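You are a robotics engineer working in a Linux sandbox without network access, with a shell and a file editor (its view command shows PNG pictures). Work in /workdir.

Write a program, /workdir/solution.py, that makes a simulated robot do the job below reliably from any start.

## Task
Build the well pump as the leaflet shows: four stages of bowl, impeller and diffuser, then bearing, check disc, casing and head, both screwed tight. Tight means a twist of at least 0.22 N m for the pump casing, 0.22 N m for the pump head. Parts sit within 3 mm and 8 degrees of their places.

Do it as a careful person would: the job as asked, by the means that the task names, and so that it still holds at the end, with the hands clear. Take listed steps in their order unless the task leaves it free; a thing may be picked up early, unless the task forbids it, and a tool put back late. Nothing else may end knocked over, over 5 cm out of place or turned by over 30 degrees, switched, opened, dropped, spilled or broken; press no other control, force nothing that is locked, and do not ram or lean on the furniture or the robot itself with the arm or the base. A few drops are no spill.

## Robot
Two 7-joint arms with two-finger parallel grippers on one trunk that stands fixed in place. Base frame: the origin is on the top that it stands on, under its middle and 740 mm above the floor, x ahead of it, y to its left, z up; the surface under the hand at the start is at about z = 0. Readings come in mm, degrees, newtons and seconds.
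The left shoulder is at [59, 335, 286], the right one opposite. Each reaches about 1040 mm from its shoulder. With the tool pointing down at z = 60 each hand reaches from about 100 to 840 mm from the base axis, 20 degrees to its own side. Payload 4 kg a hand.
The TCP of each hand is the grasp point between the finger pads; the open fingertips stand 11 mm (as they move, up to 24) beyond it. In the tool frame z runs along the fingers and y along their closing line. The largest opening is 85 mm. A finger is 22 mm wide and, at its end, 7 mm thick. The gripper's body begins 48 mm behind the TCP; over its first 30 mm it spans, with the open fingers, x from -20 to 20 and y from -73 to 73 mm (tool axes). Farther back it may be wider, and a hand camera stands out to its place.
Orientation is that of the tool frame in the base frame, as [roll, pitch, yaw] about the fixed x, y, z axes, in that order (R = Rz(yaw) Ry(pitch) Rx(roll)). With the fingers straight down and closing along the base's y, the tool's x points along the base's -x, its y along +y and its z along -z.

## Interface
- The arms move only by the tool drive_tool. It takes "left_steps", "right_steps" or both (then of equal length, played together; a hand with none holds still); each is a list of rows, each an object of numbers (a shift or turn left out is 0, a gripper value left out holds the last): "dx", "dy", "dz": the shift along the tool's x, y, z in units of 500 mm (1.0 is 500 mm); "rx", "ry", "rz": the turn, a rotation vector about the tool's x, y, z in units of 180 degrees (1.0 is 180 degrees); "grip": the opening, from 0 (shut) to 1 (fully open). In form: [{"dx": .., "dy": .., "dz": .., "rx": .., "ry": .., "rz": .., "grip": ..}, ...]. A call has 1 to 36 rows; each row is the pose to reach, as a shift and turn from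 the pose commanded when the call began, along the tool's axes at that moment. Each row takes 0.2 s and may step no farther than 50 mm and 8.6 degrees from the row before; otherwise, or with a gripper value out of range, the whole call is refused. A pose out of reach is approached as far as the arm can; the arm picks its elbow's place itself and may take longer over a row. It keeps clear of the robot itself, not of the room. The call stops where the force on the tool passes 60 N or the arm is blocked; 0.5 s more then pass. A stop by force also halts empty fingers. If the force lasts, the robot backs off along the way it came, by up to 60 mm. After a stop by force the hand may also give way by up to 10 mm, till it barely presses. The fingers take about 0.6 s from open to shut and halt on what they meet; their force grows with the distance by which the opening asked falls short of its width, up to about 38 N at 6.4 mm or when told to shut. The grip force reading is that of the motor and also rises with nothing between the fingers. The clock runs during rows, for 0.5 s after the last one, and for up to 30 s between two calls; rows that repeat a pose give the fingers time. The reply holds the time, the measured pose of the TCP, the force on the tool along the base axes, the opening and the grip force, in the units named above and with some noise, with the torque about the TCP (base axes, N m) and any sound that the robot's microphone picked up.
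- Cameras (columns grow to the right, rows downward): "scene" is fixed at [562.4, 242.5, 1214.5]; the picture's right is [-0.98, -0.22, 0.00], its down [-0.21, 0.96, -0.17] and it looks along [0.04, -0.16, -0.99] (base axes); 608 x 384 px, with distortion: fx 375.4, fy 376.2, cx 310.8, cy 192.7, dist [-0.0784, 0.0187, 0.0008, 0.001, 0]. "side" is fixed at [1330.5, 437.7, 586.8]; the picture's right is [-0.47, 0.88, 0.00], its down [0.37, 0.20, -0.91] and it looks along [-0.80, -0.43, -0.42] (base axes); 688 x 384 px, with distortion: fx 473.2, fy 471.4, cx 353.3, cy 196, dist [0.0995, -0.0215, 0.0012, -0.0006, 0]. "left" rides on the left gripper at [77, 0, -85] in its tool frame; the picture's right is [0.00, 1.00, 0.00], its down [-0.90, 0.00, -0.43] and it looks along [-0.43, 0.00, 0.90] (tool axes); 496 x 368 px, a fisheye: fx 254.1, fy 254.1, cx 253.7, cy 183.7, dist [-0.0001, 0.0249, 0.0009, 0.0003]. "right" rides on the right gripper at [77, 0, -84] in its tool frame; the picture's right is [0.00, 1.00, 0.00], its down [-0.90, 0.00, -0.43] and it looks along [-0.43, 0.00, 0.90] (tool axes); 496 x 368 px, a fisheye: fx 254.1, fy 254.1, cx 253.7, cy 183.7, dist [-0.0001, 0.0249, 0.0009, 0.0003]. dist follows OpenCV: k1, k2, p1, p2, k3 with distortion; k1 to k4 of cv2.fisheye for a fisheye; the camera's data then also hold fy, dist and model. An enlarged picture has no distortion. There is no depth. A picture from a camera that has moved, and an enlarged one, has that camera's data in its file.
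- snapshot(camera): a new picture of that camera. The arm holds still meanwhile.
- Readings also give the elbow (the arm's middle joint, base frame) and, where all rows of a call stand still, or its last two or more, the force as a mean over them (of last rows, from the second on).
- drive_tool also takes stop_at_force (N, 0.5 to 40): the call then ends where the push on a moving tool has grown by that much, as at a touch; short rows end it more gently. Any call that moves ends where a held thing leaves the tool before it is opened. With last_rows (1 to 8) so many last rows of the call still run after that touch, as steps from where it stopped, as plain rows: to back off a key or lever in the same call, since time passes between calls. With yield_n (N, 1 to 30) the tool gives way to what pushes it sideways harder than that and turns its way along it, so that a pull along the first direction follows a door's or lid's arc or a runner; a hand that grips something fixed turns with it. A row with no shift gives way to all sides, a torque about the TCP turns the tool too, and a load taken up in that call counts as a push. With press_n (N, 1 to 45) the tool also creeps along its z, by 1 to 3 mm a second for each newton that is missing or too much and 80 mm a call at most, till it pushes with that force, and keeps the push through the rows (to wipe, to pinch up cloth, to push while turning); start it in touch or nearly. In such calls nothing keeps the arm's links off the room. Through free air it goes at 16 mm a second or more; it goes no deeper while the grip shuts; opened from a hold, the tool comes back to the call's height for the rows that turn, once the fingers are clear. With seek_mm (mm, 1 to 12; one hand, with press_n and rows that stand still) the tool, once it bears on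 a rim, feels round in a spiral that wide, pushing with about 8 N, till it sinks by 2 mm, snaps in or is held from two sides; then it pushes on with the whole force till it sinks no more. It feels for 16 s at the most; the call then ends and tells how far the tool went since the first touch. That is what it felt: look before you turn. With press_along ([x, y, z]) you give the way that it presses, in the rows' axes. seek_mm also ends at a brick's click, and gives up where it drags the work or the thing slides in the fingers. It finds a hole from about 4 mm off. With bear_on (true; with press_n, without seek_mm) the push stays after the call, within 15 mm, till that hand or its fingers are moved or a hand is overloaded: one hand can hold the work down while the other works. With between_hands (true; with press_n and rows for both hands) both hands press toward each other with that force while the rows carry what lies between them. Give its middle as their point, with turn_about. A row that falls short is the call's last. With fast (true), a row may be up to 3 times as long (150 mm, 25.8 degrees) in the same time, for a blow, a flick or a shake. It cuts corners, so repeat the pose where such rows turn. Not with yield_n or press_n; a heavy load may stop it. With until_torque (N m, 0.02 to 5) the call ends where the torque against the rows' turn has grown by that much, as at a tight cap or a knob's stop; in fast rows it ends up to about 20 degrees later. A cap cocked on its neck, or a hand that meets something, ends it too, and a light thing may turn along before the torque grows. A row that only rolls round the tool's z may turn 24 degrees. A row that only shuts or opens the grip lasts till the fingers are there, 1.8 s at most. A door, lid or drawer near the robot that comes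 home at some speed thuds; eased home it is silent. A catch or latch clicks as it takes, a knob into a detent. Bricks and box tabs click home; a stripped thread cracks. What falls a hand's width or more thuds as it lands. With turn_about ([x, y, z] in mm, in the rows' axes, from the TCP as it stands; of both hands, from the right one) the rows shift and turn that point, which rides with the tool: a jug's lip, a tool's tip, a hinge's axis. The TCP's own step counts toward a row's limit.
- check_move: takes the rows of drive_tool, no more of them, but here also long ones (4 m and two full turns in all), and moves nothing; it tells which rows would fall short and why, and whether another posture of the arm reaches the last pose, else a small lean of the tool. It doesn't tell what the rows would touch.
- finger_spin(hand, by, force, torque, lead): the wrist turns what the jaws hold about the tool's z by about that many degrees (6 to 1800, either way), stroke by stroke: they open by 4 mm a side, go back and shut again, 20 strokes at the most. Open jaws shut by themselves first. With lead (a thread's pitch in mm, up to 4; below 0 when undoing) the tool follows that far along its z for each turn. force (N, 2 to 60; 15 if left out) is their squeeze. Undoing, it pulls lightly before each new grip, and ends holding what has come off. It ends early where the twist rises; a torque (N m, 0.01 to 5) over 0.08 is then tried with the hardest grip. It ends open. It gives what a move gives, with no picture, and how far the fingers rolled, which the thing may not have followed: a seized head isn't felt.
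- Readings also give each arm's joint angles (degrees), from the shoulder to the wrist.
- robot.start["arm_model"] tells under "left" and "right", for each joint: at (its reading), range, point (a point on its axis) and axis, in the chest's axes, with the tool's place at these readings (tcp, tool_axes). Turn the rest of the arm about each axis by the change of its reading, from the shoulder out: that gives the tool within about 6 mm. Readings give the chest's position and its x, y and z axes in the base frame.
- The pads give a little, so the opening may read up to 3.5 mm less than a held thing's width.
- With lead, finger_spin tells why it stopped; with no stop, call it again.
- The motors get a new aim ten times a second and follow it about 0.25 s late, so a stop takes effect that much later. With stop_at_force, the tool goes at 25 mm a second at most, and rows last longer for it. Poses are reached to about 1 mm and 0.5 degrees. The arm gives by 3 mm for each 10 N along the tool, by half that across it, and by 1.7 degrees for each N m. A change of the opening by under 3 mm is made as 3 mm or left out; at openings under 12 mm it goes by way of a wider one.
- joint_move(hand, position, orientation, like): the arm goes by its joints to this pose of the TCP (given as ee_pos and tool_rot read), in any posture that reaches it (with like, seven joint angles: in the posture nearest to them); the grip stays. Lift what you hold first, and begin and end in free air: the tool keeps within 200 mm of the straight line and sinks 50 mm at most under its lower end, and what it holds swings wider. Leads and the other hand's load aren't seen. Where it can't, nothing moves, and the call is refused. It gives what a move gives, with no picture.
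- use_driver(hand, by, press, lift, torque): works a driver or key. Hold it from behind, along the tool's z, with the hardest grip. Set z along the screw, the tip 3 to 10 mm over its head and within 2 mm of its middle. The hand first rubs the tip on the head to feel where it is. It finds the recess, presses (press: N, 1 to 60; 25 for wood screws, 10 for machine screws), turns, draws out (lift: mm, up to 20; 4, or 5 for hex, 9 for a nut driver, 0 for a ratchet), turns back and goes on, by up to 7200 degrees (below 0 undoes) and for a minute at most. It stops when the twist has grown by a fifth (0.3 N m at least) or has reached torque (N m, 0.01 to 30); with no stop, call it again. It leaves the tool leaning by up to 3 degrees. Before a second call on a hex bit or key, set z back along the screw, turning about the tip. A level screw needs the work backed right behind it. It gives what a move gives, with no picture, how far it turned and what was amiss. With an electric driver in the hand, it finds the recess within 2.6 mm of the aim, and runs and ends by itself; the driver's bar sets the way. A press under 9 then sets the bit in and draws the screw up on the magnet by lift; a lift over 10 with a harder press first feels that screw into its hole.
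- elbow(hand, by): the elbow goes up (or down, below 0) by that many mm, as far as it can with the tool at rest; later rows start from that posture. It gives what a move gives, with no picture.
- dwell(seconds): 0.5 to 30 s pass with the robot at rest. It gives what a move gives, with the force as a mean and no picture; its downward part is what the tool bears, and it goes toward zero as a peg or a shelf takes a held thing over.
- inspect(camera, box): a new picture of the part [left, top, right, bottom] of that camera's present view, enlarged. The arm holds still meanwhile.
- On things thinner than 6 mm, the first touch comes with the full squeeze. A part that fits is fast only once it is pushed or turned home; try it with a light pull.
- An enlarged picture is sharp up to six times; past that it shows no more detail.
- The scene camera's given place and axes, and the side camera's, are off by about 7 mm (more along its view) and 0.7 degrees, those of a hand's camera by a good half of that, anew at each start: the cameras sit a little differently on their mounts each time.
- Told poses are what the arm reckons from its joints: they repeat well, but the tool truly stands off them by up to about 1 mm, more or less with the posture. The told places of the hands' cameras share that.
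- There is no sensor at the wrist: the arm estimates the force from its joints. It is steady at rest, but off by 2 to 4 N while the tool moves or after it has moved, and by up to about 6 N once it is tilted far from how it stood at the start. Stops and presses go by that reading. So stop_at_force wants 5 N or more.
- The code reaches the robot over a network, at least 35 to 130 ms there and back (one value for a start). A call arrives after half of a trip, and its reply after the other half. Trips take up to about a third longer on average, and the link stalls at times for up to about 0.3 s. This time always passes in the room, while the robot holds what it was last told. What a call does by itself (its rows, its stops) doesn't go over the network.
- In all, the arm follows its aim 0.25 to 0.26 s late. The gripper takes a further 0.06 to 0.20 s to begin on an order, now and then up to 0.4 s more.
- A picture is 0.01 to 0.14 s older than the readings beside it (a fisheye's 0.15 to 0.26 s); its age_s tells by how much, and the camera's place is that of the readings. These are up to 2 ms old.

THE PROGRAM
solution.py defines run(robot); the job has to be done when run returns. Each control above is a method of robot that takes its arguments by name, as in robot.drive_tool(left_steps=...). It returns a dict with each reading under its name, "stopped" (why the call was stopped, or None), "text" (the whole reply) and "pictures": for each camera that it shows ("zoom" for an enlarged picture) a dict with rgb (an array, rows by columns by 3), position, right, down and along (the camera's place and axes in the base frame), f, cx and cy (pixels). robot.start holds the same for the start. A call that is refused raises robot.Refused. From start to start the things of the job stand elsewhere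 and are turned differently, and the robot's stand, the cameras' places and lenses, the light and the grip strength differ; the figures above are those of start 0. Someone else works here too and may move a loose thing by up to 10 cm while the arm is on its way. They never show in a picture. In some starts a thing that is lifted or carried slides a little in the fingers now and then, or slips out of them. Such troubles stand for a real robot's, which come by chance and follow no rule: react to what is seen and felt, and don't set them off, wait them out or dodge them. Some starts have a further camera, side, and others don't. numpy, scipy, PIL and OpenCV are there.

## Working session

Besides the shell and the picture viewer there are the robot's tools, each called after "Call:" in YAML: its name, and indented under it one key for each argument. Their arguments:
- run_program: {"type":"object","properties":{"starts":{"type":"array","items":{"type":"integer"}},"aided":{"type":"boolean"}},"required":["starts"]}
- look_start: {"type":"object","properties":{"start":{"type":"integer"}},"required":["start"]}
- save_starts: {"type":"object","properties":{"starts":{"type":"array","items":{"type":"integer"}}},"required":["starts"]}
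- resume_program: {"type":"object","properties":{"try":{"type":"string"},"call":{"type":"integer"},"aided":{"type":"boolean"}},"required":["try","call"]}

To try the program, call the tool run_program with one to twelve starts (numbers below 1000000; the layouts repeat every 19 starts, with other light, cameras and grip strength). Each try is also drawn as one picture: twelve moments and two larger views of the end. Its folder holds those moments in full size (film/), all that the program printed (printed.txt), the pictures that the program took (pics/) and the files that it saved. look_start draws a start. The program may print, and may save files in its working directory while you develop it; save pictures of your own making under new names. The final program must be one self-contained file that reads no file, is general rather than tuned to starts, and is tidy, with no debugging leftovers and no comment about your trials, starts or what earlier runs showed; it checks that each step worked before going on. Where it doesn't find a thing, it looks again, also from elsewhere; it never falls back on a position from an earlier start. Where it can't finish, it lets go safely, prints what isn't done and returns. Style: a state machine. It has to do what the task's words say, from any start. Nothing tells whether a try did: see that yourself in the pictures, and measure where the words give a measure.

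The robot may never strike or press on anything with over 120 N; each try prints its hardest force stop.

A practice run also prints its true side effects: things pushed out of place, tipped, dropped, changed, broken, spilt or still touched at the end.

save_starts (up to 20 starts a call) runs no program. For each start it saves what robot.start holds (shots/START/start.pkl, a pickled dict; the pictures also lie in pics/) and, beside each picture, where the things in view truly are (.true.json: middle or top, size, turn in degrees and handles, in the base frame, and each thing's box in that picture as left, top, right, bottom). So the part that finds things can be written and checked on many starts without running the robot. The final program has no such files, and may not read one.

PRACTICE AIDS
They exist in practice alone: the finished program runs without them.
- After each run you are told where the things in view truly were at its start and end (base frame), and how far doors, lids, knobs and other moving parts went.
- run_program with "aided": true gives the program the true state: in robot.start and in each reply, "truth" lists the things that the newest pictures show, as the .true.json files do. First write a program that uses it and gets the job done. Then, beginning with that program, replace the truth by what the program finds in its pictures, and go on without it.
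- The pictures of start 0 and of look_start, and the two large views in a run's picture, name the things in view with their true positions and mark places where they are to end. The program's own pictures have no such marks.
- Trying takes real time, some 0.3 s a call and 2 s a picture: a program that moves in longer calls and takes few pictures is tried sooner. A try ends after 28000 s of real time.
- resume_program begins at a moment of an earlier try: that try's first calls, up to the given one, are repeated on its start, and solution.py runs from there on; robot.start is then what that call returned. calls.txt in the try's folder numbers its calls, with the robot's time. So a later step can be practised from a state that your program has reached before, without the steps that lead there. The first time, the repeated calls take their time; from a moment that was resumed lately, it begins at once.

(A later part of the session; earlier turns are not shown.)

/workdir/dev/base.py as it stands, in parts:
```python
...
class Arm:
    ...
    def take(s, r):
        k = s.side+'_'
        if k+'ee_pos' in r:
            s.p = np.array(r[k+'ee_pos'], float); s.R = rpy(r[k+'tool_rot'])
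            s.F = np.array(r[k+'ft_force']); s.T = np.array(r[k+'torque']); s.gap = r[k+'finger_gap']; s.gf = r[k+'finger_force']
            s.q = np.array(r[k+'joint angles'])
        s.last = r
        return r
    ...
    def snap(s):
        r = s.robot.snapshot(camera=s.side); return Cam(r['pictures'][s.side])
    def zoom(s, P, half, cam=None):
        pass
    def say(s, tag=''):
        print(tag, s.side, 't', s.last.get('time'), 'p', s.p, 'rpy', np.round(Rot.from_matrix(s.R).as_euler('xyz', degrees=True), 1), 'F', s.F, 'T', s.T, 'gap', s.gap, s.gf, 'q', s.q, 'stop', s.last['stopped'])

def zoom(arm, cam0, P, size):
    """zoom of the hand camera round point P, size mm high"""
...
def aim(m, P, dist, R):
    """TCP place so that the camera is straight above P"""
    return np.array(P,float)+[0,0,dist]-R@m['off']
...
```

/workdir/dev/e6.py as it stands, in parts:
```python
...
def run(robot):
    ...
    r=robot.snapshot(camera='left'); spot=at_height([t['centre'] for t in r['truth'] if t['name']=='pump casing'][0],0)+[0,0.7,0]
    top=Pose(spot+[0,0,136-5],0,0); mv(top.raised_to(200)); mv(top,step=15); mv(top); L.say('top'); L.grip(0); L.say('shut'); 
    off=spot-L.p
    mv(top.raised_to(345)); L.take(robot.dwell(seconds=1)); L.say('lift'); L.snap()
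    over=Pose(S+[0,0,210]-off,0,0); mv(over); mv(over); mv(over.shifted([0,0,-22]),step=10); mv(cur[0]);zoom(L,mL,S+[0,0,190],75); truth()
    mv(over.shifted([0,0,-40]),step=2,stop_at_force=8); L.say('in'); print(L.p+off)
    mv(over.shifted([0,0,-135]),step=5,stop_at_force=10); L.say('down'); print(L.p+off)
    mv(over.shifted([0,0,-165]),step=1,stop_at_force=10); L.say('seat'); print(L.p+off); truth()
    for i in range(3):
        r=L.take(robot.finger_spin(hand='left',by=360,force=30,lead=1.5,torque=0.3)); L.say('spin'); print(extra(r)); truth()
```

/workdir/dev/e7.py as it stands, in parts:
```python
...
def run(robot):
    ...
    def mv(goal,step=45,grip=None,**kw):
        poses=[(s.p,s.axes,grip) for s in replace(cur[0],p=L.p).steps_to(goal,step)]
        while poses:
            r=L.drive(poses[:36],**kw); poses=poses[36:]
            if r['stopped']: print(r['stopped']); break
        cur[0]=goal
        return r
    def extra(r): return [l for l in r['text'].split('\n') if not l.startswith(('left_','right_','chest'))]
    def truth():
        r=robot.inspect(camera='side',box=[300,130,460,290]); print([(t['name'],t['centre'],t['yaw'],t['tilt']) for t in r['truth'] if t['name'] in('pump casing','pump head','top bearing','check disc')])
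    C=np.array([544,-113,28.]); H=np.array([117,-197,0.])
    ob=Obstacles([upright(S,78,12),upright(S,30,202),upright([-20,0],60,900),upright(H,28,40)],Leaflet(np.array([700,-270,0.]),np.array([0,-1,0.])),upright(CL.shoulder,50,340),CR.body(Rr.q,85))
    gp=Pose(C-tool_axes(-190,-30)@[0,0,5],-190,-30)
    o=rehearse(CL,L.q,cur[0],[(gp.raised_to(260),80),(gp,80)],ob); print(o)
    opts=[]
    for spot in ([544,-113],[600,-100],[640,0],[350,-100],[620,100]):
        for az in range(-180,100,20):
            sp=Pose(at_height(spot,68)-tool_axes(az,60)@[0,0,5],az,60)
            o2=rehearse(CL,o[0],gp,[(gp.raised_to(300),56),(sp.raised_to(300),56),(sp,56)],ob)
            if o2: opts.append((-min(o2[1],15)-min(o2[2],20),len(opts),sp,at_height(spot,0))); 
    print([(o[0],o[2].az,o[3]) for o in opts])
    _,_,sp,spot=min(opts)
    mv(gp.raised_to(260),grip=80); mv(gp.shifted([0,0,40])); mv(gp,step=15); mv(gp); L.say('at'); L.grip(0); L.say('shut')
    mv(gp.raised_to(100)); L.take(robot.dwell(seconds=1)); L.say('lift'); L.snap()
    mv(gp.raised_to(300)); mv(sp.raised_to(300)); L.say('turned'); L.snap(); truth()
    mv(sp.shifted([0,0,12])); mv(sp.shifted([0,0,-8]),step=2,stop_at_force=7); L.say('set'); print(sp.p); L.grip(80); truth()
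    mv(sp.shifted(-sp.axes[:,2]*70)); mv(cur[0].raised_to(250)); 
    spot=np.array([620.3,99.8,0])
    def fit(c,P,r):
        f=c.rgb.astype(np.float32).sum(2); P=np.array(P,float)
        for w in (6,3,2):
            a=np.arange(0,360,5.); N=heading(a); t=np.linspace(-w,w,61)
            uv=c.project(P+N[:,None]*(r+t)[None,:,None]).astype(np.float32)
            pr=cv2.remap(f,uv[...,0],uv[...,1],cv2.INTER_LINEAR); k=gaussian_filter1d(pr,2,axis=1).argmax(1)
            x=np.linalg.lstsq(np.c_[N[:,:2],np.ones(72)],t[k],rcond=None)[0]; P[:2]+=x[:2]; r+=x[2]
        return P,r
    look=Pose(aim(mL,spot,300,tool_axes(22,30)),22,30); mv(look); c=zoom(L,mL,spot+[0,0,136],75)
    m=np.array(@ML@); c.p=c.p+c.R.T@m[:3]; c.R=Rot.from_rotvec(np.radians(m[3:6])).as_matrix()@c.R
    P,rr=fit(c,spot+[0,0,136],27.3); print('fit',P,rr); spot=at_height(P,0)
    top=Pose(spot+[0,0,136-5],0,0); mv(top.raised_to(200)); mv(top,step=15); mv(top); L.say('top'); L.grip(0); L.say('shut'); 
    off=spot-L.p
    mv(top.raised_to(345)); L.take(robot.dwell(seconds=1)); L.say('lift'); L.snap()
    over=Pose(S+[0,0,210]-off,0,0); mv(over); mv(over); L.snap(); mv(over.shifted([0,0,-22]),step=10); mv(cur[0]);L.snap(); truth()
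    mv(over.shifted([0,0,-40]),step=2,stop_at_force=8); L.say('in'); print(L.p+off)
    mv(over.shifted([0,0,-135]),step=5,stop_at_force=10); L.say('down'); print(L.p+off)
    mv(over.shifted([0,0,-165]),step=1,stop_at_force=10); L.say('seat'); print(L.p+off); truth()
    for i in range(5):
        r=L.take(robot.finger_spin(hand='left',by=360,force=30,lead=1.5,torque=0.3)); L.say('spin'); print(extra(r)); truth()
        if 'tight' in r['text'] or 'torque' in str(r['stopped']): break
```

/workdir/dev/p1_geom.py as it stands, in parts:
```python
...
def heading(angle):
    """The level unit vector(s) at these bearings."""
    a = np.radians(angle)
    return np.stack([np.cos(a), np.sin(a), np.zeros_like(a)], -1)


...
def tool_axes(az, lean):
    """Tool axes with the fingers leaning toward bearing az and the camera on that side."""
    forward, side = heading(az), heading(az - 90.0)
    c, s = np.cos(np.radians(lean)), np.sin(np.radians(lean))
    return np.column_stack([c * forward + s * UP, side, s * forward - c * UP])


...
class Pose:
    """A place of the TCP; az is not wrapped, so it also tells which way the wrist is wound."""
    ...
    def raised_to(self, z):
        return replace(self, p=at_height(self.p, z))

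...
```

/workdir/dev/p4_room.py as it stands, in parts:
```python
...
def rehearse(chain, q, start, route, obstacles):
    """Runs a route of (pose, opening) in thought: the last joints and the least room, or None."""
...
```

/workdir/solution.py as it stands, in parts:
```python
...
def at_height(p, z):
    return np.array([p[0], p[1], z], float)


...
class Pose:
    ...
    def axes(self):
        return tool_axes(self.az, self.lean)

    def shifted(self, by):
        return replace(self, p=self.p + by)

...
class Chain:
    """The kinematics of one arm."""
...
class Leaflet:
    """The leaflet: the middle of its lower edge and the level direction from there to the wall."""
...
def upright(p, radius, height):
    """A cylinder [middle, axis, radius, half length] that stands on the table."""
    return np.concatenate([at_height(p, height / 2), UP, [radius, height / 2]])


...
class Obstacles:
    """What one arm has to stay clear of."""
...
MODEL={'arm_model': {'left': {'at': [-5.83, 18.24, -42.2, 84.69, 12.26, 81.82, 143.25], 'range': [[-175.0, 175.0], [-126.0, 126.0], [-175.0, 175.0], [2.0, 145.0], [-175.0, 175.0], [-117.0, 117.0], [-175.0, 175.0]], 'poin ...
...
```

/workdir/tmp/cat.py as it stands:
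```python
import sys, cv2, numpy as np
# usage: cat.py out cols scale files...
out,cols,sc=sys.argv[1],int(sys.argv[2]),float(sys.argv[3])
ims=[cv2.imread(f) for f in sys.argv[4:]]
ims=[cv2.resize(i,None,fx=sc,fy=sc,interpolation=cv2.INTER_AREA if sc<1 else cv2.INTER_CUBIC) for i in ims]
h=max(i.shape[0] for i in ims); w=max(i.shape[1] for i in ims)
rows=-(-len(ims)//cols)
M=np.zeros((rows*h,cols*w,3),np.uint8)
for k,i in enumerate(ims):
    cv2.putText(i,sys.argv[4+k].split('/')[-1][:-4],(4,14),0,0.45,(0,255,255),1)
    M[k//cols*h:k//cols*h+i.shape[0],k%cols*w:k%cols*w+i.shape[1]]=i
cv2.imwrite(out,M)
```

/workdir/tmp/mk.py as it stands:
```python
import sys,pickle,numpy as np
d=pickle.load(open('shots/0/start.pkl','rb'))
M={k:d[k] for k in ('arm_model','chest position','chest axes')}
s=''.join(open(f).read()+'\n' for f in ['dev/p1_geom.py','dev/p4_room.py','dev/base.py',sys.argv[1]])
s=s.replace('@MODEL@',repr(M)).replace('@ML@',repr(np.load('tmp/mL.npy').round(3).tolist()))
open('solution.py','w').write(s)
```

View /workdir/tmp/a.png

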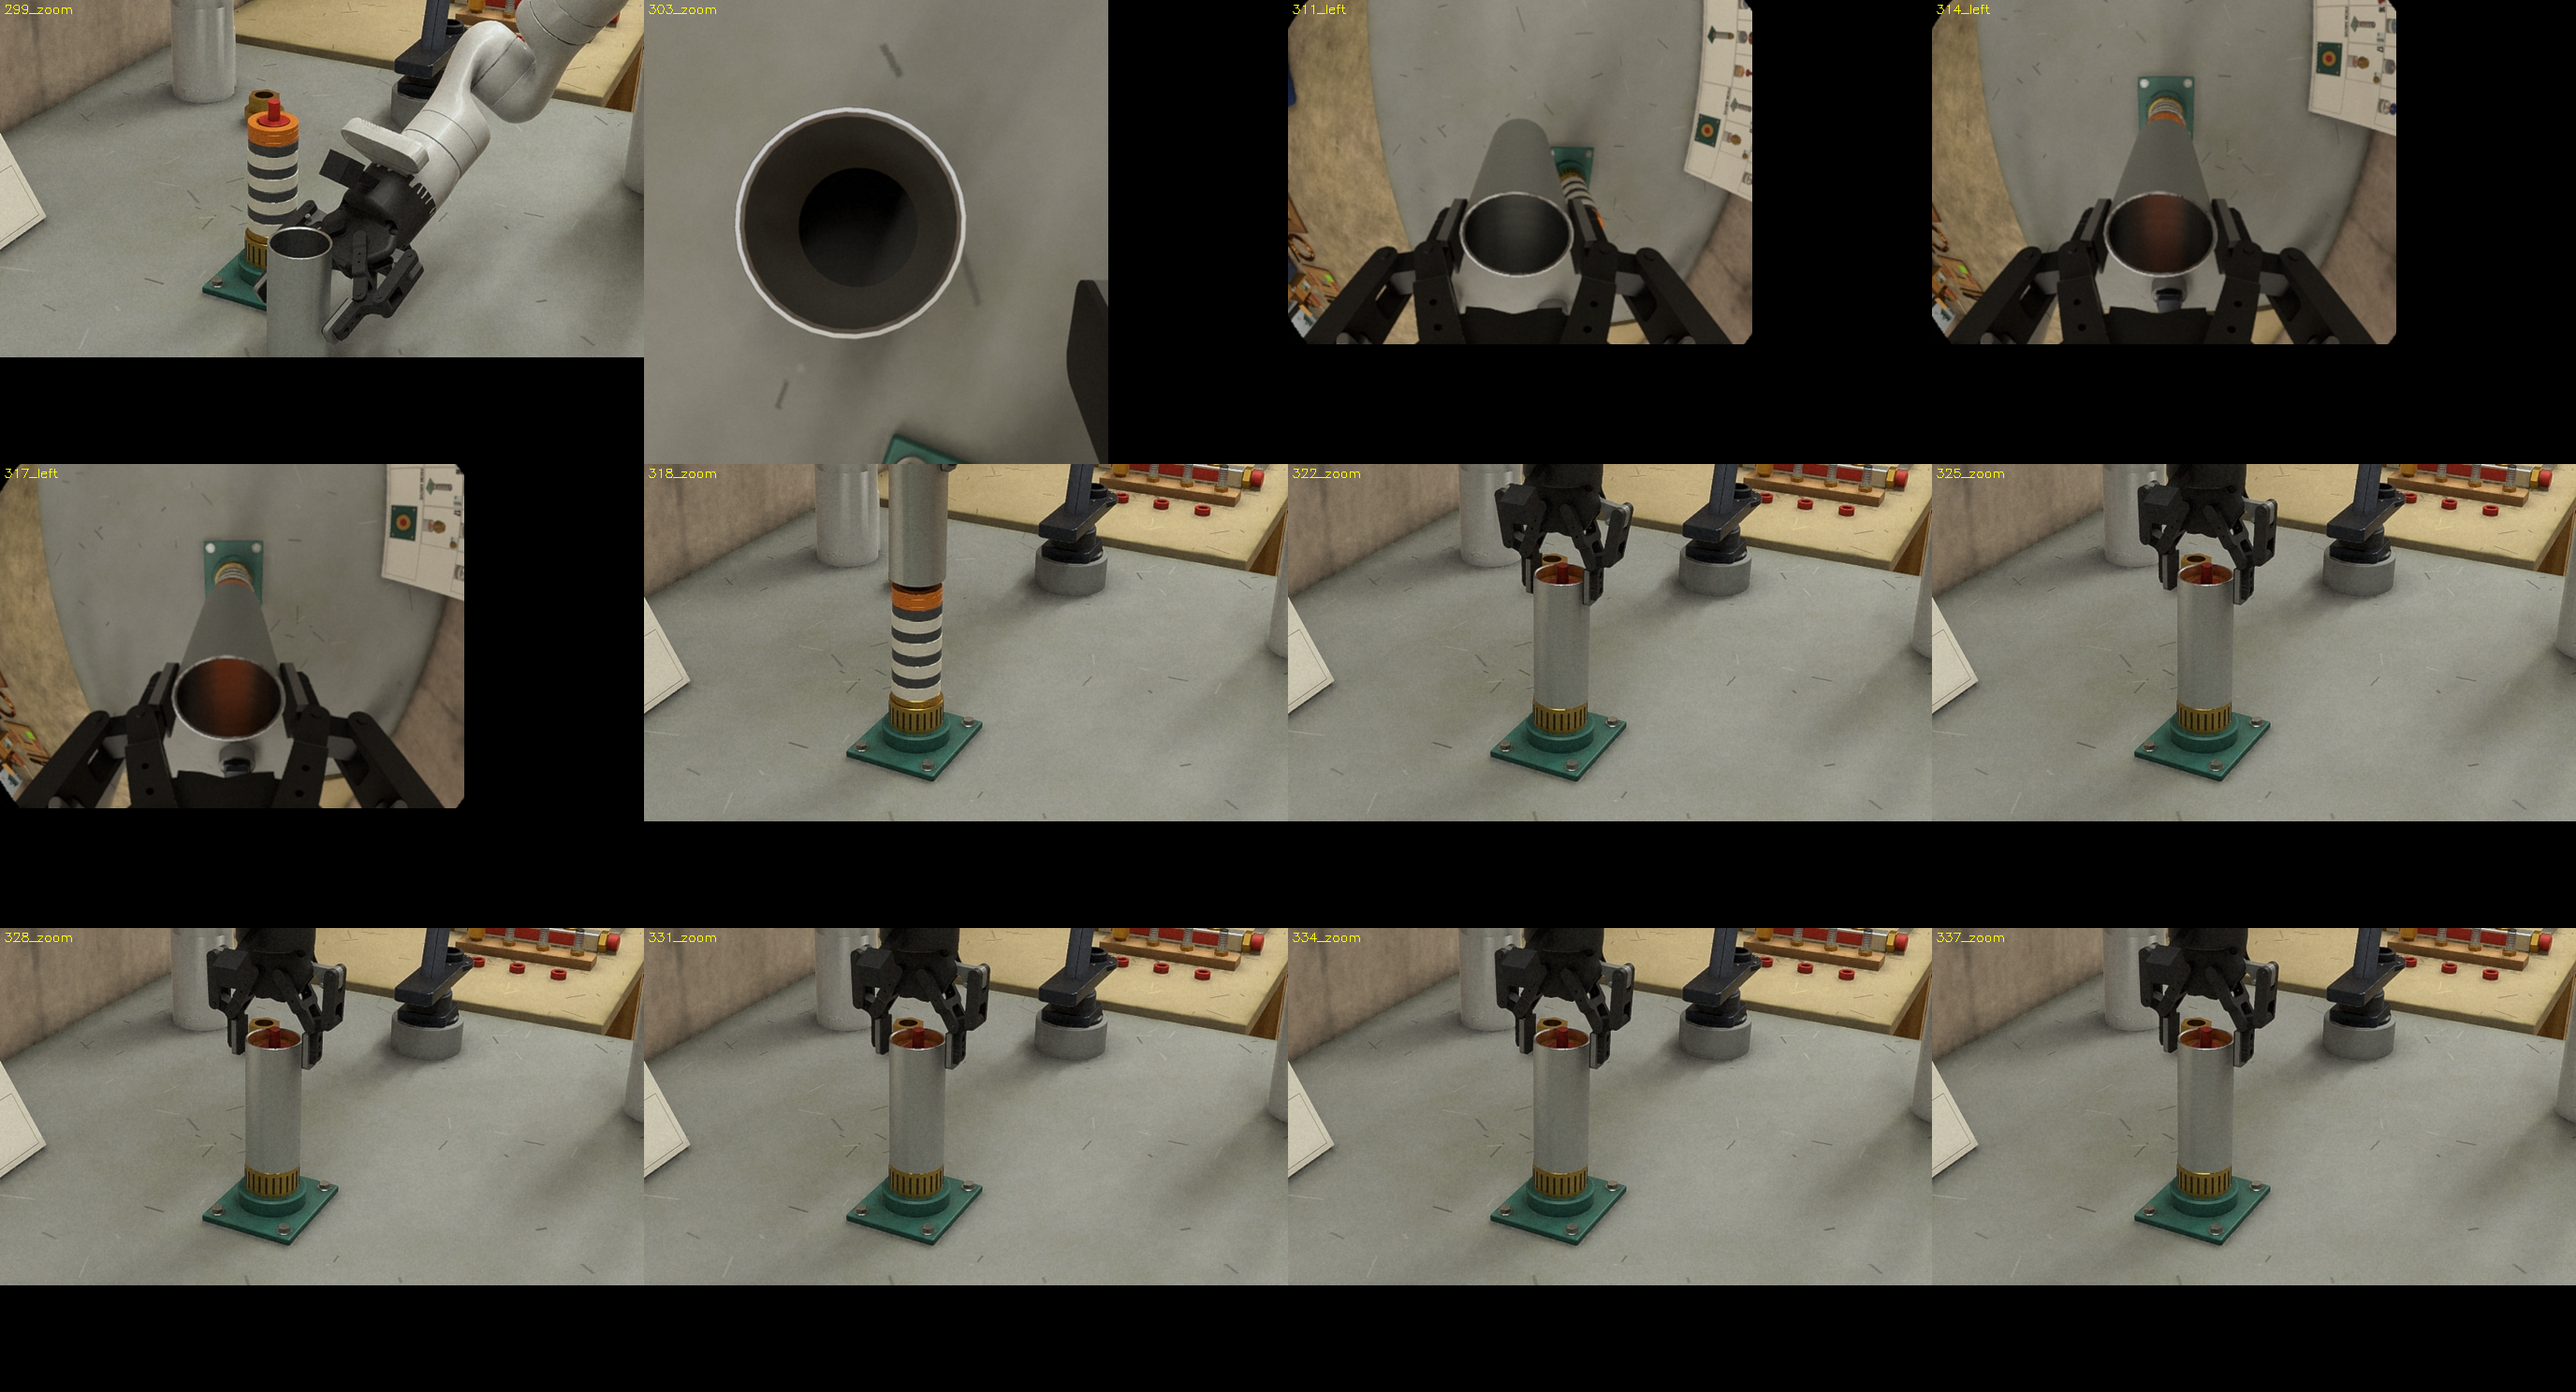

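```bash
cd /workdir && python3 - <<'E'
s=open('dev/e7.py').read()
s=s.replace("gp=Pose(C-tool_axes(-190,-30)@[0,0,5],-190,-30)","""for az,sg in ((-10,-1),(-190,1)):
        E=C+heading(-10)*68*sg
        for d,back in ((230,60),):
            ps=Pose(aim(mL,E-heading(az)*back,d,tool_axes(az,20)),az,20); mv(ps); mv(ps); zoom(L,mL,E,70)
    gp=Pose(C-tool_axes(-10,-30)@[0,0,5],-10,-30)""")
s=s.replace("range(5)","range(3)")
open('dev/e8.py','w').write(s)
E
python3 tmp/mk.py dev/e8.py && python3 -c "import solution"
```

```text
(no output)
```

Call:
resume_program:
  try: "007_start0"
  call: 240
  aided: true

```text
start 0: the program crashed; ended at 365 s after 6 calls; force stops 0; side effects: none; picture: runs/010_start0/film.png
truly, at the start (base frame, mm): pump bowl middle [521.0, 182.0, 7.0], turned -170.0 degrees; pump impeller middle [334.0, 186.0, 12.0], turned -36.0 degrees; pump diffuser middle [714.0, -23.0, 7.0], turned -82.0 degrees; pump bowl middle [632.0, 184.0, 7.0], turned -127.0 degrees; pump impeller middle [113.0, -33.0, 12.0], turned 24.0 degrees; pump diffuser middle [453.0, -207.0, 7.0], turned -106.0 degrees; pump bowl middle [351.0, -31.0, 7.0], turned -29.0 degrees; pump impeller middle [438.0, -97.0, 12.0], turned -120.0 degrees; pump diffuser middle [358.0, -155.0, 7.0], turned -94.0 degrees; pump bowl middle [828.0, -63.0, 7.0], turned -130.0 degrees; pump impeller middle [559.0, 95.0, 12.0], turned 5.0 degrees; pump diffuser middle [712.0, -133.0, 7.0], turned 78.0 degrees; top bearing middle [208.0, -49.0, 9.0], turned -133.0 degrees; check disc middle [401.0, 112.0, 13.0], turned 121.0 degrees; pump casing middle [544.0, -113.0, 28.0], turned -10.0 degrees; pump head middle [117.0, -197.0, 20.0], turned -75.0 degrees
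truly, at the end (base frame, mm): pump bowl middle [485.0, 5.0, 70.0], turned -164.0 degrees; pump diffuser middle [485.0, 5.0, 81.0], turned -74.0 degrees; pump bowl middle [485.0, 5.0, 95.0], turned -118.0 degrees; pump diffuser middle [485.0, 5.0, 106.0], turned -53.0 degrees; pump bowl middle [485.0, 5.0, 120.0], turned 86.0 degrees; pump diffuser middle [485.0, 4.0, 131.0], turned -17.0 degrees; pump bowl middle [485.0, 5.0, 145.0], turned -85.0 degrees; pump diffuser middle [485.0, 5.0, 156.0], turned 100.0 degrees; top bearing middle [486.0, 5.0, 171.0], turned 10.0 degrees; check disc middle [485.0, 6.0, 188.0], turned 53.0 degrees; pump casing middle [544.0, -113.0, 28.0], turned -10.0 degrees; pump head middle [117.0, -197.0, 20.0], turned -75.0 degrees; leaflet middle [709.0, -371.0, 133.0], turned -178.0 degrees
['stopped', 'text', 'time', 'left_ee_pos', 'left_tool_rot', 'left_ft_force', 'left_torque', 'left_finger_gap', 'left_finger_force', 'left_joint angles', 'left_elbow', 'right_ee_pos', 'right_tool_rot', 'right_ft_force', 'right_torque', 'right_finger_gap', 'right_finger_force', 'right_joint angles', 'right_elbow', 'chest position', 'chest axes', 'taken', 'truth', 'pictures', 'arm_model', 'left_mean force', 'right_mean force']
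Traceback (most recent call last):
  File "solution.py", line 397, in run
    ps=Pose(aim(mL,E-heading(az)*back,d,tool_axes(az,20)),az,20); mv(ps); mv(ps); zoom(L,mL,E,70)
                                                                          ~~^^^^
  File "solution.py", line 385, in mv
    r=L.drive(poses[:36],**kw); poses=poses[36:]
  File "solution.py", line 285, in drive
    return s.take(s.robot.drive_tool(**{s.side+'_steps': s.enc(poses)}, **kw))
                  ~~~~~~~~~~~~~~~~~~^^^^^^^^^^^^^^^^^^^^^^^^^^^^^^^^^^^^^^^^^
Refused: row 1 steps farther than a row can; nothing moved
```

```bash
cd /workdir && cat runs/010_start0/calls.txt | tail -8; python3 - <<'E'
s=open('dev/e7.py').read()
s=s.replace("gp=Pose(C-tool_axes(-190,-30)@[0,0,5],-190,-30)","gp=Pose(C-tool_axes(-10,-30)@[0,0,5],-10,-30)")
s=s.replace("range(5)","range(3)")
open('dev/e8.py','w').write(s)
E
python3 tmp/mk.py dev/e8.py && python3 -c "import solution"
```

```text
238 357.5 s drive_tool
239 357.6 s inspect
240 357.7 s snapshot
241 358.8 s dwell
242 360.4 s drive_tool
243 361.1 s drive_tool
244 361.2 s inspect
245 365.4 s drive_tool
```

Call:
resume_program:
  try: "007_start0"
  call: 240
  aided: true

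```text
start 0: the program crashed; ended at 359 s after 1 calls; force stops 0; side effects: none; picture: runs/011_start0/film.png
truly, at the start (base frame, mm): pump bowl middle [521.0, 182.0, 7.0], turned -170.0 degrees; pump impeller middle [334.0, 186.0, 12.0], turned -36.0 degrees; pump diffuser middle [714.0, -23.0, 7.0], turned -82.0 degrees; pump bowl middle [632.0, 184.0, 7.0], turned -127.0 degrees; pump impeller middle [113.0, -33.0, 12.0], turned 24.0 degrees; pump diffuser middle [453.0, -207.0, 7.0], turned -106.0 degrees; pump bowl middle [351.0, -31.0, 7.0], turned -29.0 degrees; pump impeller middle [438.0, -97.0, 12.0], turned -120.0 degrees; pump diffuser middle [358.0, -155.0, 7.0], turned -94.0 degrees; pump bowl middle [828.0, -63.0, 7.0], turned -130.0 degrees; pump impeller middle [559.0, 95.0, 12.0], turned 5.0 degrees; pump diffuser middle [712.0, -133.0, 7.0], turned 78.0 degrees; top bearing middle [208.0, -49.0, 9.0], turned -133.0 degrees; check disc middle [401.0, 112.0, 13.0], turned 121.0 degrees; pump casing middle [544.0, -113.0, 28.0], turned -10.0 degrees; pump head middle [117.0, -197.0, 20.0], turned -75.0 degrees
truly, at the end (base frame, mm): pump bowl middle [485.0, 5.0, 70.0], turned -164.0 degrees; pump diffuser middle [485.0, 5.0, 81.0], turned -74.0 degrees; pump bowl middle [485.0, 5.0, 95.0], turned -118.0 degrees; pump diffuser middle [485.0, 5.0, 106.0], turned -53.0 degrees; pump bowl middle [485.0, 5.0, 120.0], turned 86.0 degrees; pump diffuser middle [485.0, 4.0, 131.0], turned -17.0 degrees; pump bowl middle [485.0, 5.0, 145.0], turned -85.0 degrees; pump diffuser middle [485.0, 5.0, 156.0], turned 100.0 degrees; top bearing middle [486.0, 5.0, 171.0], turned 10.0 degrees; check disc middle [485.0,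 6.0, 188.0], turned 53.0 degrees; pump casing middle [544.0, -113.0, 28.0], turned -10.0 degrees; pump head middle [117.0, -197.0, 20.0], turned -75.0 degrees
['stopped', 'text', 'time', 'left_ee_pos', 'left_tool_rot', 'left_ft_force', 'left_torque', 'left_finger_gap', 'left_finger_force', 'left_joint angles', 'left_elbow', 'right_ee_pos', 'right_tool_rot', 'right_ft_force', 'right_torque', 'right_finger_gap', 'right_finger_force', 'right_joint angles', 'right_elbow', 'chest position', 'chest axes', 'taken', 'truth', 'pictures', 'arm_model', 'left_mean force', 'right_mean force']
None
Traceback (most recent call last):
  File "solution.py", line 400, in run
    o2=rehearse(CL,o[0],gp,[(gp.raised_to(300),56),(sp.raised_to(300),56),(sp,56)],ob)
                   ~^^^
TypeError: 'NoneType' object is not subscriptable
```

```bash
cd /workdir && python3 - <<'E'
s=open('dev/e8.py').read()
s=s.replace("""    gp=Pose(C-tool_axes(-10,-30)@[0,0,5],-10,-30)
    o=rehearse(CL,L.q,cur[0],[(gp.raised_to(260),80),(gp,80)],ob); print(o)""","""    for ln in (-30,-25,-20,-15,-10,0):
        gp=Pose(C-tool_axes(-10,ln)@[0,0,5],-10,ln)
        o=rehearse(CL,L.q,cur[0],[(gp.raised_to(260),80),(gp,80)],ob); print(ln,o)
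        if o: break""")
s=s.replace("tool_axes(az,60)@[0,0,5],az,60)","tool_axes(az,90+ln)@[0,0,5],az,90+ln)")
open('dev/e8.py','w').write(s)
E
python3 tmp/mk.py dev/e8.py && python3 -c "import solution"
```

```text
(no output)
```

Call:
resume_program:
  try: "007_start0"
  call: 240
  aided: true

```text
start 0: the program crashed; ended at 359 s after 1 calls; force stops 0; side effects: none; picture: runs/012_start0/film.png
truly, at the start (base frame, mm): pump bowl middle [521.0, 182.0, 7.0], turned -170.0 degrees; pump impeller middle [334.0, 186.0, 12.0], turned -36.0 degrees; pump diffuser middle [714.0, -23.0, 7.0], turned -82.0 degrees; pump bowl middle [632.0, 184.0, 7.0], turned -127.0 degrees; pump impeller middle [113.0, -33.0, 12.0], turned 24.0 degrees; pump diffuser middle [453.0, -207.0, 7.0], turned -106.0 degrees; pump bowl middle [351.0, -31.0, 7.0], turned -29.0 degrees; pump impeller middle [438.0, -97.0, 12.0], turned -120.0 degrees; pump diffuser middle [358.0, -155.0, 7.0], turned -94.0 degrees; pump bowl middle [828.0, -63.0, 7.0], turned -130.0 degrees; pump impeller middle [559.0, 95.0, 12.0], turned 5.0 degrees; pump diffuser middle [712.0, -133.0, 7.0], turned 78.0 degrees; top bearing middle [208.0, -49.0, 9.0], turned -133.0 degrees; check disc middle [401.0, 112.0, 13.0], turned 121.0 degrees; pump casing middle [544.0, -113.0, 28.0], turned -10.0 degrees; pump head middle [117.0, -197.0, 20.0], turned -75.0 degrees
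truly, at the end (base frame, mm): pump bowl middle [485.0, 5.0, 70.0], turned -164.0 degrees; pump diffuser middle [485.0, 5.0, 81.0], turned -74.0 degrees; pump bowl middle [485.0, 5.0, 95.0], turned -118.0 degrees; pump diffuser middle [485.0, 5.0, 106.0], turned -53.0 degrees; pump bowl middle [485.0, 5.0, 120.0], turned 86.0 degrees; pump diffuser middle [485.0, 4.0, 131.0], turned -17.0 degrees; pump bowl middle [485.0, 5.0, 145.0], turned -85.0 degrees; pump diffuser middle [485.0, 5.0, 156.0], turned 100.0 degrees; top bearing middle [486.0, 5.0, 171.0], turned 10.0 degrees; check disc middle [485.0, 6.0, 188.0], turned 53.0 degrees; pump casing middle [544.0, -113.0, 28.0], turned -10.0 degrees; pump head middle [117.0, -197.0, 20.0], turned -75.0 degrees
['stopped', 'text', 'time', 'left_ee_pos', 'left_tool_rot', 'left_ft_force', 'left_torque', 'left_finger_gap', 'left_finger_force', 'left_joint angles', 'left_elbow', 'right_ee_pos', 'right_tool_rot', 'right_ft_force', 'right_torque', 'right_finger_gap', 'right_finger_force', 'right_joint angles', 'right_elbow', 'chest position', 'chest axes', 'taken', 'truth', 'pictures', 'arm_model', 'left_mean force', 'right_mean force']
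-30 None
-25 None
-20 None
-15 None
-10 None
0 (array([ 47.7,  62.6,  13.7,  54. , -13.5,  64.7, -25.4]), np.float64(15.977846833282072), np.float64(16.029003350074632))
[]
Traceback (most recent call last):
  File "solution.py", line 405, in run
    _,_,sp,spot=min(opts)
                ~~~^^^^^^
ValueError: min() iterable argument is empty
```

```bash
cd /workdir && cat > tmp/t4.py <<'E'
import sys; sys.path.insert(0,'.')
from solution import *
CL=Chain(MODEL,'left'); CR=Chain(MODEL,'right')
S=np.array([485.25,6.0,0.]);C=np.array([544,-113,28.]); H=np.array([117,-197,0.])
ob=Obstacles([upright(S,78,12),upright(S,30,202),upright([-20,0],60,900),upright(H,28,40)],Leaflet(np.array([700,-270,0.]),np.array([0,-1,0.])),upright(CL.shoulder,50,340),np.array([[0,0,2000,1.]]))
q=np.array([ 47.7,  62.6,  13.7,  54. , -13.5,  64.7, -25.4]); gp=Pose(C-tool_axes(-10,0)@[0,0,5],-10,0)
for spot in ([620,100],[700,0],[750,100],[800,200],[700,250],[600,250],[750,-100]):
    for az in range(-100,100,20):
        sp=Pose(at_height(spot,68)-tool_axes(az,90)@[0,0,5],az,90)
        o=rehearse(CL,q,gp,[(gp.raised_to(250),56),(sp.raised_to(250),56),(sp,56),(sp.shifted(-sp.axes[:,2]*60),80)],ob)
        if o: print(spot,az,o)
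E
python3 tmp/t4.py
```

```text
[620, 100] -100 (array([-30.5, 102.2, -64.9,  45.7, -11.4,  84.8, 116.5]), np.float64(7.901387013662472), np.float64(18.997576447901235))
[620, 100] -80 (array([-51.2, 115.5, -84.5,  80.9,  16.5,  47.8, 102. ]), np.float64(7.784746936672505), np.float64(9.637521203287875))
[620, 100] -60 (array([-53.5, 100.4, -55.4, 106.4, 108.3, -29. ,   3.4]), np.float64(8.00004478681933), np.float64(18.997576447901235))
[620, 100] -20 (array([  58.1,   93.4,   31.7,  132.3,  -35.4, -108.6,  -51.5]), np.float64(7.773695709752673), np.float64(7.896217884820288))
[700, 0] -80 (array([-32.2, 116. , -92.5,  65.6,  16.7,  46. , 101.6]), np.float64(7.697293791087063), np.float64(9.854375903202225))
[700, 0] -60 (array([-36.5, 103.1, -63.1,  93.8,  96.7, -25.4,   8.7]), np.float64(7.999918973207102), np.float64(18.997576447901235))
[700, 0] -40 (array([  19.7,   77.1,    6.9,  111.5,   22. , -100.5,   -3.2]), np.float64(7.851777522543472), np.float64(16.498782711967195))
[700, 0] 40 (array([  73.3,  101.9,   68.1,   34.9,   15.8,   79.2, -112.6]), np.float64(5.026869969813902), np.float64(18.997576447901235))
[750, 100] -80 (array([-31.9, 107.9, -80.9,  45.5,  -2.1,  65.3, 110.7]), np.float64(7.821418268913973), np.float64(17.756426071030802))
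[750, 100] -40 (array([-14.2,  79. , -16.9, 104.1,  49.2, -78.9,  12.5]), np.float64(7.8458310611461), np.float64(18.997576447901235))
[750, 100] -20 (array([ 38.2,  81.6,  26.6, 113.9, -12.6, -98. , -28.7]), np.float64(7.810529945001477), np.float64(18.997576447901235))
[750, 100] 0 (array([ 81.9, 106.5,  66.4, 108.4, -46.6, -36.6, -62.4]), np.float64(7.738071125689316), np.float64(18.997576447901235))
[750, 100] 40 (array([  74. ,  102.9,   73.4,   55.8,   11.8,   58.5, -114.7]), np.float64(7.808091000600456), np.float64(18.997576447901235))
[800, 200] -60 (array([-46.5, 115.9, -93.8,  63. ,  16. ,  43.2, 102.2]), np.float64(7.6595991047751255), np.float64(10.044513392523669))
[800, 200] -40 (array([-47.7,  98.6, -57.6,  91.2,  83.9, -33. ,  14.3]), np.float64(7.855039643046311), np.float64(18.997576447901235))
[800, 200] -20 (array([  7.6,  77.1,   9.6, 107.4,  14.4, -96.5,  -8. ]), np.float64(7.857157356893822), np.float64(18.997576447901235))
[800, 200] 0 (array([ 54.2,  90.6,  46.8, 108.5, -37. , -68.3, -45.8]), np.float64(7.779136776494212), np.float64(18.997576447901235))
[700, 250] -80 (array([-44.3, 102.9, -66.4,  44.3, -12.7,  80.2, 116. ]), np.float64(7.894902777585287), np.float64(18.997576447901235))
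[700, 250] -60 (array([-63.9, 118.4, -88.9,  80.8,  22. ,  41.8,  98. ]), np.float64(7.733010196028147), np.float64(7.10577215915022))
[700, 250] -40 (array([-53.2,  88.3, -38.7, 106.3,  81.2, -52.2,  16.4]), np.float64(7.80654755746491), np.float64(18.997576447901235))
[700, 250] 0 (array([ 53.7,  93.9,  40.3, 126. , -39.9, -87.2, -54.8]), np.float64(7.756145206056615), np.float64(14.93433943910614))
[600, 250] -100 (array([-36.4,  99.9, -49.4,  32.8, -21.5, 105.8, 120.8]), np.float64(7.949638830720389), np.float64(11.239270189544044))
[600, 250] -80 (array([-60. , 102.8, -67. ,  71. ,  -5.9,  67.8, 117.9]), np.float64(7.8573959111378), np.float64(18.997576447901235))
[600, 250] -40 (array([-40.7,  80.7,  -9.2, 121.5,  76.5, -85.9,  23.2]), np.float64(7.827707137251394), np.float64(8.939474814977444))
[750, -100] -80 (array([-15.3, 114.9, -98.5,  50. ,  15. ,  45.9, 103.5]), np.float64(7.611379878048481), np.float64(11.134972468994135))
[750, -100] -60 (array([-21.2, 104.2, -67.8,  81. ,  89.2, -24.2,  11.3]), np.float64(7.989719478687547), np.float64(18.997576447901235))
[750, -100] -40 (array([ 31.4,  77.1,   9. ,  96.9,  10.5, -85.6,  -9.8]), np.float64(4.710115707730566), np.float64(18.997576447901235))
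[750, -100] 20 (array([  78.4,  103.8,   76.2,   43.6,   14.2,   55.6, -113.8]), np.float64(7.792231219788036), np.float64(18.997576447901235))
```

```bash
cd /workdir && python3 - <<'E'
s=open('dev/e8.py').read()
s=s.replace("([544,-113],[600,-100],[640,0],[350,-100],[620,100])","([750,100],)").replace("range(-180,100,20)","(-20,)")
s=s.replace("o2=rehearse(CL,o[0],gp,[(gp.raised_to(300),56),(sp.raised_to(300),56),(sp,56)],ob)","o2=(0,1,1)")
s=s.replace("spot=np.array([620.3,99.8,0])","spot=np.array([750.,100,0])")
s=s.replace("mv(gp.raised_to(300)); mv(sp.raised_to(300))","mv(gp.raised_to(250)); mv(sp.raised_to(250))")
s=s.replace("    top=Pose(spot+[0,0,136-5],0,0)","    top=Pose(spot+[0,0,136-5],0,0)")
s=s.replace("mv(top.raised_to(345)); L.take(robot.dwell(seconds=1)); L.say('lift'); L.snap()","mv(top.raised_to(200)); mv(Pose(np.array([620,100,345.]),0,0)); L.say('lift'); L.snap()")
open('dev/e8.py','w').write(s)
E
python3 tmp/mk.py dev/e8.py && python3 -c "import solution"
```

```text
(no output)
```

Call:
resume_program:
  try: "007_start0"
  call: 240
  aided: true

```text
start 0: the program ran to its end; ended at 422 s after 45 calls; force stops 0; side effects: none; picture: runs/013_start0/film.png
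truly, at the start (base frame, mm): pump bowl middle [521.0, 182.0, 7.0], turned -170.0 degrees; pump impeller middle [334.0, 186.0, 12.0], turned -36.0 degrees; pump diffuser middle [714.0, -23.0, 7.0], turned -82.0 degrees; pump bowl middle [632.0, 184.0, 7.0], turned -127.0 degrees; pump impeller middle [113.0, -33.0, 12.0], turned 24.0 degrees; pump diffuser middle [453.0, -207.0, 7.0], turned -106.0 degrees; pump bowl middle [351.0, -31.0, 7.0], turned -29.0 degrees; pump impeller middle [438.0, -97.0, 12.0], turned -120.0 degrees; pump diffuser middle [358.0, -155.0, 7.0], turned -94.0 degrees; pump bowl middle [828.0, -63.0, 7.0], turned -130.0 degrees; pump impeller middle [559.0, 95.0, 12.0], turned 5.0 degrees; pump diffuser middle [712.0, -133.0, 7.0], turned 78.0 degrees; top bearing middle [208.0, -49.0, 9.0], turned -133.0 degrees; check disc middle [401.0, 112.0, 13.0], turned 121.0 degrees; pump casing middle [544.0, -113.0, 28.0], turned -10.0 degrees; pump head middle [117.0, -197.0, 20.0], turned -75.0 degrees
truly, at the end (base frame, mm): pump bowl middle [485.0, 5.0, 70.0], turned -164.0 degrees; pump diffuser middle [485.0, 5.0, 81.0], turned -74.0 degrees; pump bowl middle [485.0, 5.0, 95.0], turned -118.0 degrees; pump diffuser middle [485.0, 5.0, 106.0], turned -53.0 degrees; pump bowl middle [485.0, 5.0, 120.0], turned 86.0 degrees; pump diffuser middle [485.0, 4.0, 131.0], turned -17.0 degrees; pump bowl middle [485.0, 5.0, 145.0], turned -85.0 degrees; pump diffuser middle [485.0, 5.0, 156.0], turned 100.0 degrees; top bearing middle [486.0, 5.0, 171.0], turned 10.0 degrees; check disc middle [485.0, 6.0, 188.0], turned 53.0 degrees; pump casing middle [751.0, 98.0, 68.0], turned 160.0 degrees; pump head middle [117.0, -197.0, 20.0], turned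 -75.0 degrees
29.4 q [ 39.4  52.6  75.1  33.7 -56.6 112.8  -3.7] stop None
[('top bearing', [486.0, 5.0, 171.0], 10.0, 0), ('check disc', [485.0, 6.0, 188.0], 53.0, 0), ('pump casing', [751.0, 98.0, 68.0], 160.0, 0), ('pump head', [117.0, -197.0, 20.0], -75.0, 0)]
in left t 404.1 p [477.4   5.4 354.8] rpy [180.   -0.1   0.3] F [2.5 0.3 2.5] T [-0.   0.5 -0.2] gap 0.0 28.0 q [ 67.9  42.1  73.9  58.  -41.4 103.6 -11.2] stop None
[484.3   6.1 170.4]
down left t 408.6 p [477.8   5.2 259.3] rpy [179.9   0.4  -0.3] F [ 1.7 -0.7  1.8] T [ 0.2  0.3 -0.1] gap 0.0 29.0 q [ 71.2  45.8  71.9  72.7 -43.1  90.1  -5.8] stop None
[484.7   5.9  74.9]
seat left t 415.2 p [479.2   4.9 229.8] rpy [-179.9   -0.1    0.2] F [ 1.6 -0.2  2.6] T [ 0.2  0.2 -0.1] gap 0.0 29.4 q [ 72.1  47.8  72.   76.4 -44.8  86.2  -4.5] stop None
[486.1   5.6  45.4]
[('top bearing', [486.0, 5.0, 171.0], 10.0, 0), ('check disc', [485.0, 6.0, 188.0], 53.0, 0), ('pump casing', [751.0, 98.0, 68.0], 160.0, 0), ('pump head', [117.0, -197.0, 20.0], -75.0, 0)]
spin left t 417.4 p [479.2   4.9 230. ] rpy [-179.9   -0.1    0.2] F [ 1.6 -0.2  2.6] T [ 0.2  0.2 -0.1] gap 0.0 29.1 q [ 72.1  47.8  72.   76.4 -44.8  86.2  -4.5] stop the jaws are shut, and hold nothing
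['time: 417.4', 'fingers rolled: 0.0', 'strokes: 0', 'stopped: the jaws are shut, and hold nothing']
[('top bearing', [486.0, 5.0, 171.0], 10.0, 0), ('check disc', [485.0, 6.0, 188.0], 53.0, 0), ('pump casing', [751.0, 98.0, 68.0], 160.0, 0), ('pump head', [117.0, -197.0, 20.0], -75.0, 0)]
spin left t 419.5 p [479.2   4.9 230. ] rpy [-179.9   -0.1    0.2] F [ 1.6 -0.2  2.7] T [ 0.2  0.2 -0.1] gap 0.0 29.9 q [ 72.1  47.8  72.   76.4 -44.8  86.2  -4.5] stop the jaws are shut, and hold nothing
['time: 419.5', 'fingers rolled: 0.0', 'strokes: 0', 'stopped: the jaws are shut, and hold nothing']
[('top bearing', [486.0, 5.0, 171.0], 10.0, 0), ('check disc', [485.0, 6.0, 188.0], 53.0, 0), ('pump casing', [751.0, 98.0, 68.0], 160.0, 0), ('pump head', [117.0, -197.0, 20.0], -75.0, 0)]
spin left t 421.7 p [479.2   4.9 230. ] rpy [-179.9   -0.1    0.2] F [ 1.6 -0.2  2.6] T [ 0.2  0.2 -0.1] gap 0.0 28.9 q [ 72.1  47.8  72.   76.4 -44.8  86.2  -4.5] stop the jaws are shut, and hold nothing
['time: 421.7', 'fingers rolled: 0.0', 'strokes: 0', 'stopped: the jaws are shut, and hold nothing']
[('top bearing', [486.0, 5.0, 171.0], 10.0, 0), ('check disc', [485.0, 6.0, 188.0], 53.0, 0), ('pump casing', [751.0, 98.0, 68.0], 160.0, 0), ('pump head', [117.0, -197.0, 20.0], -75.0, 0)]
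```

```bash
cd /workdir && cat runs/013_start0/printed.txt | cut -c1-260 | sed -n 7,22p; tail -48 runs/013_start0/calls.txt | tr '\n' ';'; ls runs/013_start0/pics | grep png; python3 tmp/cat.py tmp/a.png 4 1 $(ls runs/013_start0/pics/*.png | head -7 | tail -6) runs/009_start0/pics/290_left.png runs/009_start0/pics/303_zoom.png
```

```text
0 (array([ 47.7,  62.6,  13.7,  54. , -13.5,  64.7, -25.4]), np.float64(15.977846833282072), np.float64(16.029003350074632))
[(-2, -20, array([750., 100.,   0.]))]
at left t 364.3 p [ 544.4 -113.2   33.5] rpy [179.9  -0.4 -10.3] F [2.  0.9 0.8] T [ 0.   0.2 -0.2] gap 80.0 0.1 q [ 47.9  62.5  14.1  54.2 -13.7  64.3 -25. ] stop None
shut left t 366.0 p [ 544.2 -112.9   33.3] rpy [179.9  -0.4 -10.1] F [-1.2  0.9  1.3] T [ 0.1  0.  -0.2] gap 56.0 37.5 q [ 47.9  62.4  14.1  54.4 -13.7  64.2 -25.2] stop None
lift left t 369.3 p [ 544.4 -114.   100.5] rpy [-179.8    0.2  -10.1] F [ 0.4 -0.2 -2.5] T [ 0.2  0.1 -0.1] gap 56.0 37.0 q [ 47.6  58.7  14.3  49.5 -12.7  73.2 -26.2] stop None
turned left t 374.5 p [745.6 101.6 248.5] rpy [ 90.4 -89.7  69.8] F [-3.  -0.1 -5.9] T [-0.1 -0.2  0.2] gap 55.6 37.5 q [ 31.2  52.3  20.1 113.6   1.3 -74.5 -16.5] stop None
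[('top bearing', [486.0, 5.0, 171.0], 10.0, 0), ('check disc', [485.0, 6.0, 188.0], 53.0, 0), ('pump casing', [751.0, 99.0, 249.0], 160.0, 1), ('pump head', [117.0, -197.0, 20.0], -75.0, 0)]
stopped in row 11 (left hand): the force on the tool changed by as much as was asked; the commanded pose now lies on the row's line, as far along as the tool got
set left t 378.9 p [746.  100.8  67.9] rpy [ -7.9 -89.5 168.1] F [-0.8  1.1 -2.1] T [-0.1 -0.4  0.1] gap 55.6 37.5 q [ 29.   78.2  15.8 102.6  -5.8 -89.3 -15.3] stop stopped in row 11 (left hand): the force on the tool changed by as much as was asked; the comm
[745.3 101.7  68. ]
[('top bearing', [486.0, 5.0, 171.0], 10.0, 0), ('check disc', [485.0, 6.0, 188.0], 53.0, 0), ('pump casing', [751.0, 98.0, 68.0], 160.0, 0), ('pump head', [117.0, -197.0, 20.0], -75.0, 0)]
fit [751.4  98.8 136. ] 27.127314814814817
top left t 391.8 p [744.5  98.1 184.4] rpy [179.6  -3.3   1.8] F [0.2 0.  1.7] T [ 0.   0.1 -0.1] gap 80.0 0.0 q [ 20.1  72.2  48.4   2.4 -47.  103.  -19.8] stop None
shut left t 393.1 p [744.5  98.1 184.4] rpy [179.6  -3.3   1.8] F [0.1 0.  1.8] T [ 0.   0.1 -0.1] gap 0.0 29.2 q [ 20.1  72.2  48.4   2.4 -47.  102.9 -19.8] stop None
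lift left t 397.0 p [619.2 100.3 345.3] rpy [180.   -0.2  -0.1] F [2.4 0.7 0.7] T [ 0.   0.4 -0.1] gap 0.0 29.4 q [ 39.4  52.6  75.1  33.7 -56.6 112.8  -3.7] stop None
[('top bearing', [486.0, 5.0, 171.0], 10.0, 0), ('check disc', [485.0, 6.0, 188.0], 53.0, 0), ('pump casing', [751.0, 98.0, 68.0], 160.0, 0), ('pump head', [117.0, -197.0, 20.0], -75.0, 0)]
238 357.5 s drive_tool;239 357.6 s inspect;240 357.7 s snapshot;241 358.8 s dwell;242 360.8 s drive_tool;243 362.3 s drive_tool;244 363.5 s drive_tool;245 364.3 s drive_tool;246 366.0 s drive_tool;247 367.7 s drive_tool;248 369.3 s dwell;249 369.3 s snapshot;250 370.8 s drive_tool;251 374.5 s drive_tool;252 374.5 s snapshot;253 374.6 s inspect;254 376.1 s drive_tool;255 378.9 s drive_tool;256 380.1 s drive_tool;257 380.2 s inspect;258 381.9 s drive_tool;259 383.5 s drive_tool;260 386.7 s drive_tool;261 386.8 s inspect;262 388.9 s drive_tool;263 389.9 s drive_tool;264 391.8 s drive_tool;265 393.1 s drive_tool;266 394.0 s drive_tool;267 397.0 s drive_tool;268 397.1 s snapshot;269 398.4 s drive_tool;270 399.2 s drive_tool;271 399.3 s snapshot;272 400.6 s drive_tool;273 401.5 s drive_tool;274 401.6 s snapshot;275 401.7 s inspect;276 404.1 s drive_tool;277 408.6 s drive_tool;278 415.2 s drive_tool;279 415.3 s inspect;280 417.4 s finger_spin;281 417.4 s inspect;282 419.5 s finger_spin;283 419.6 s inspect;284 421.7 s finger_spin;285 421.8 s inspect;281_left.png
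290_left.png
293_left.png
294_zoom.png
299_zoom.png
303_zoom.png
310_left.png
314_left.png
317_left.png
318_zoom.png
322_zoom.png
324_zoom.png
326_zoom.png
329_zoom.png
```

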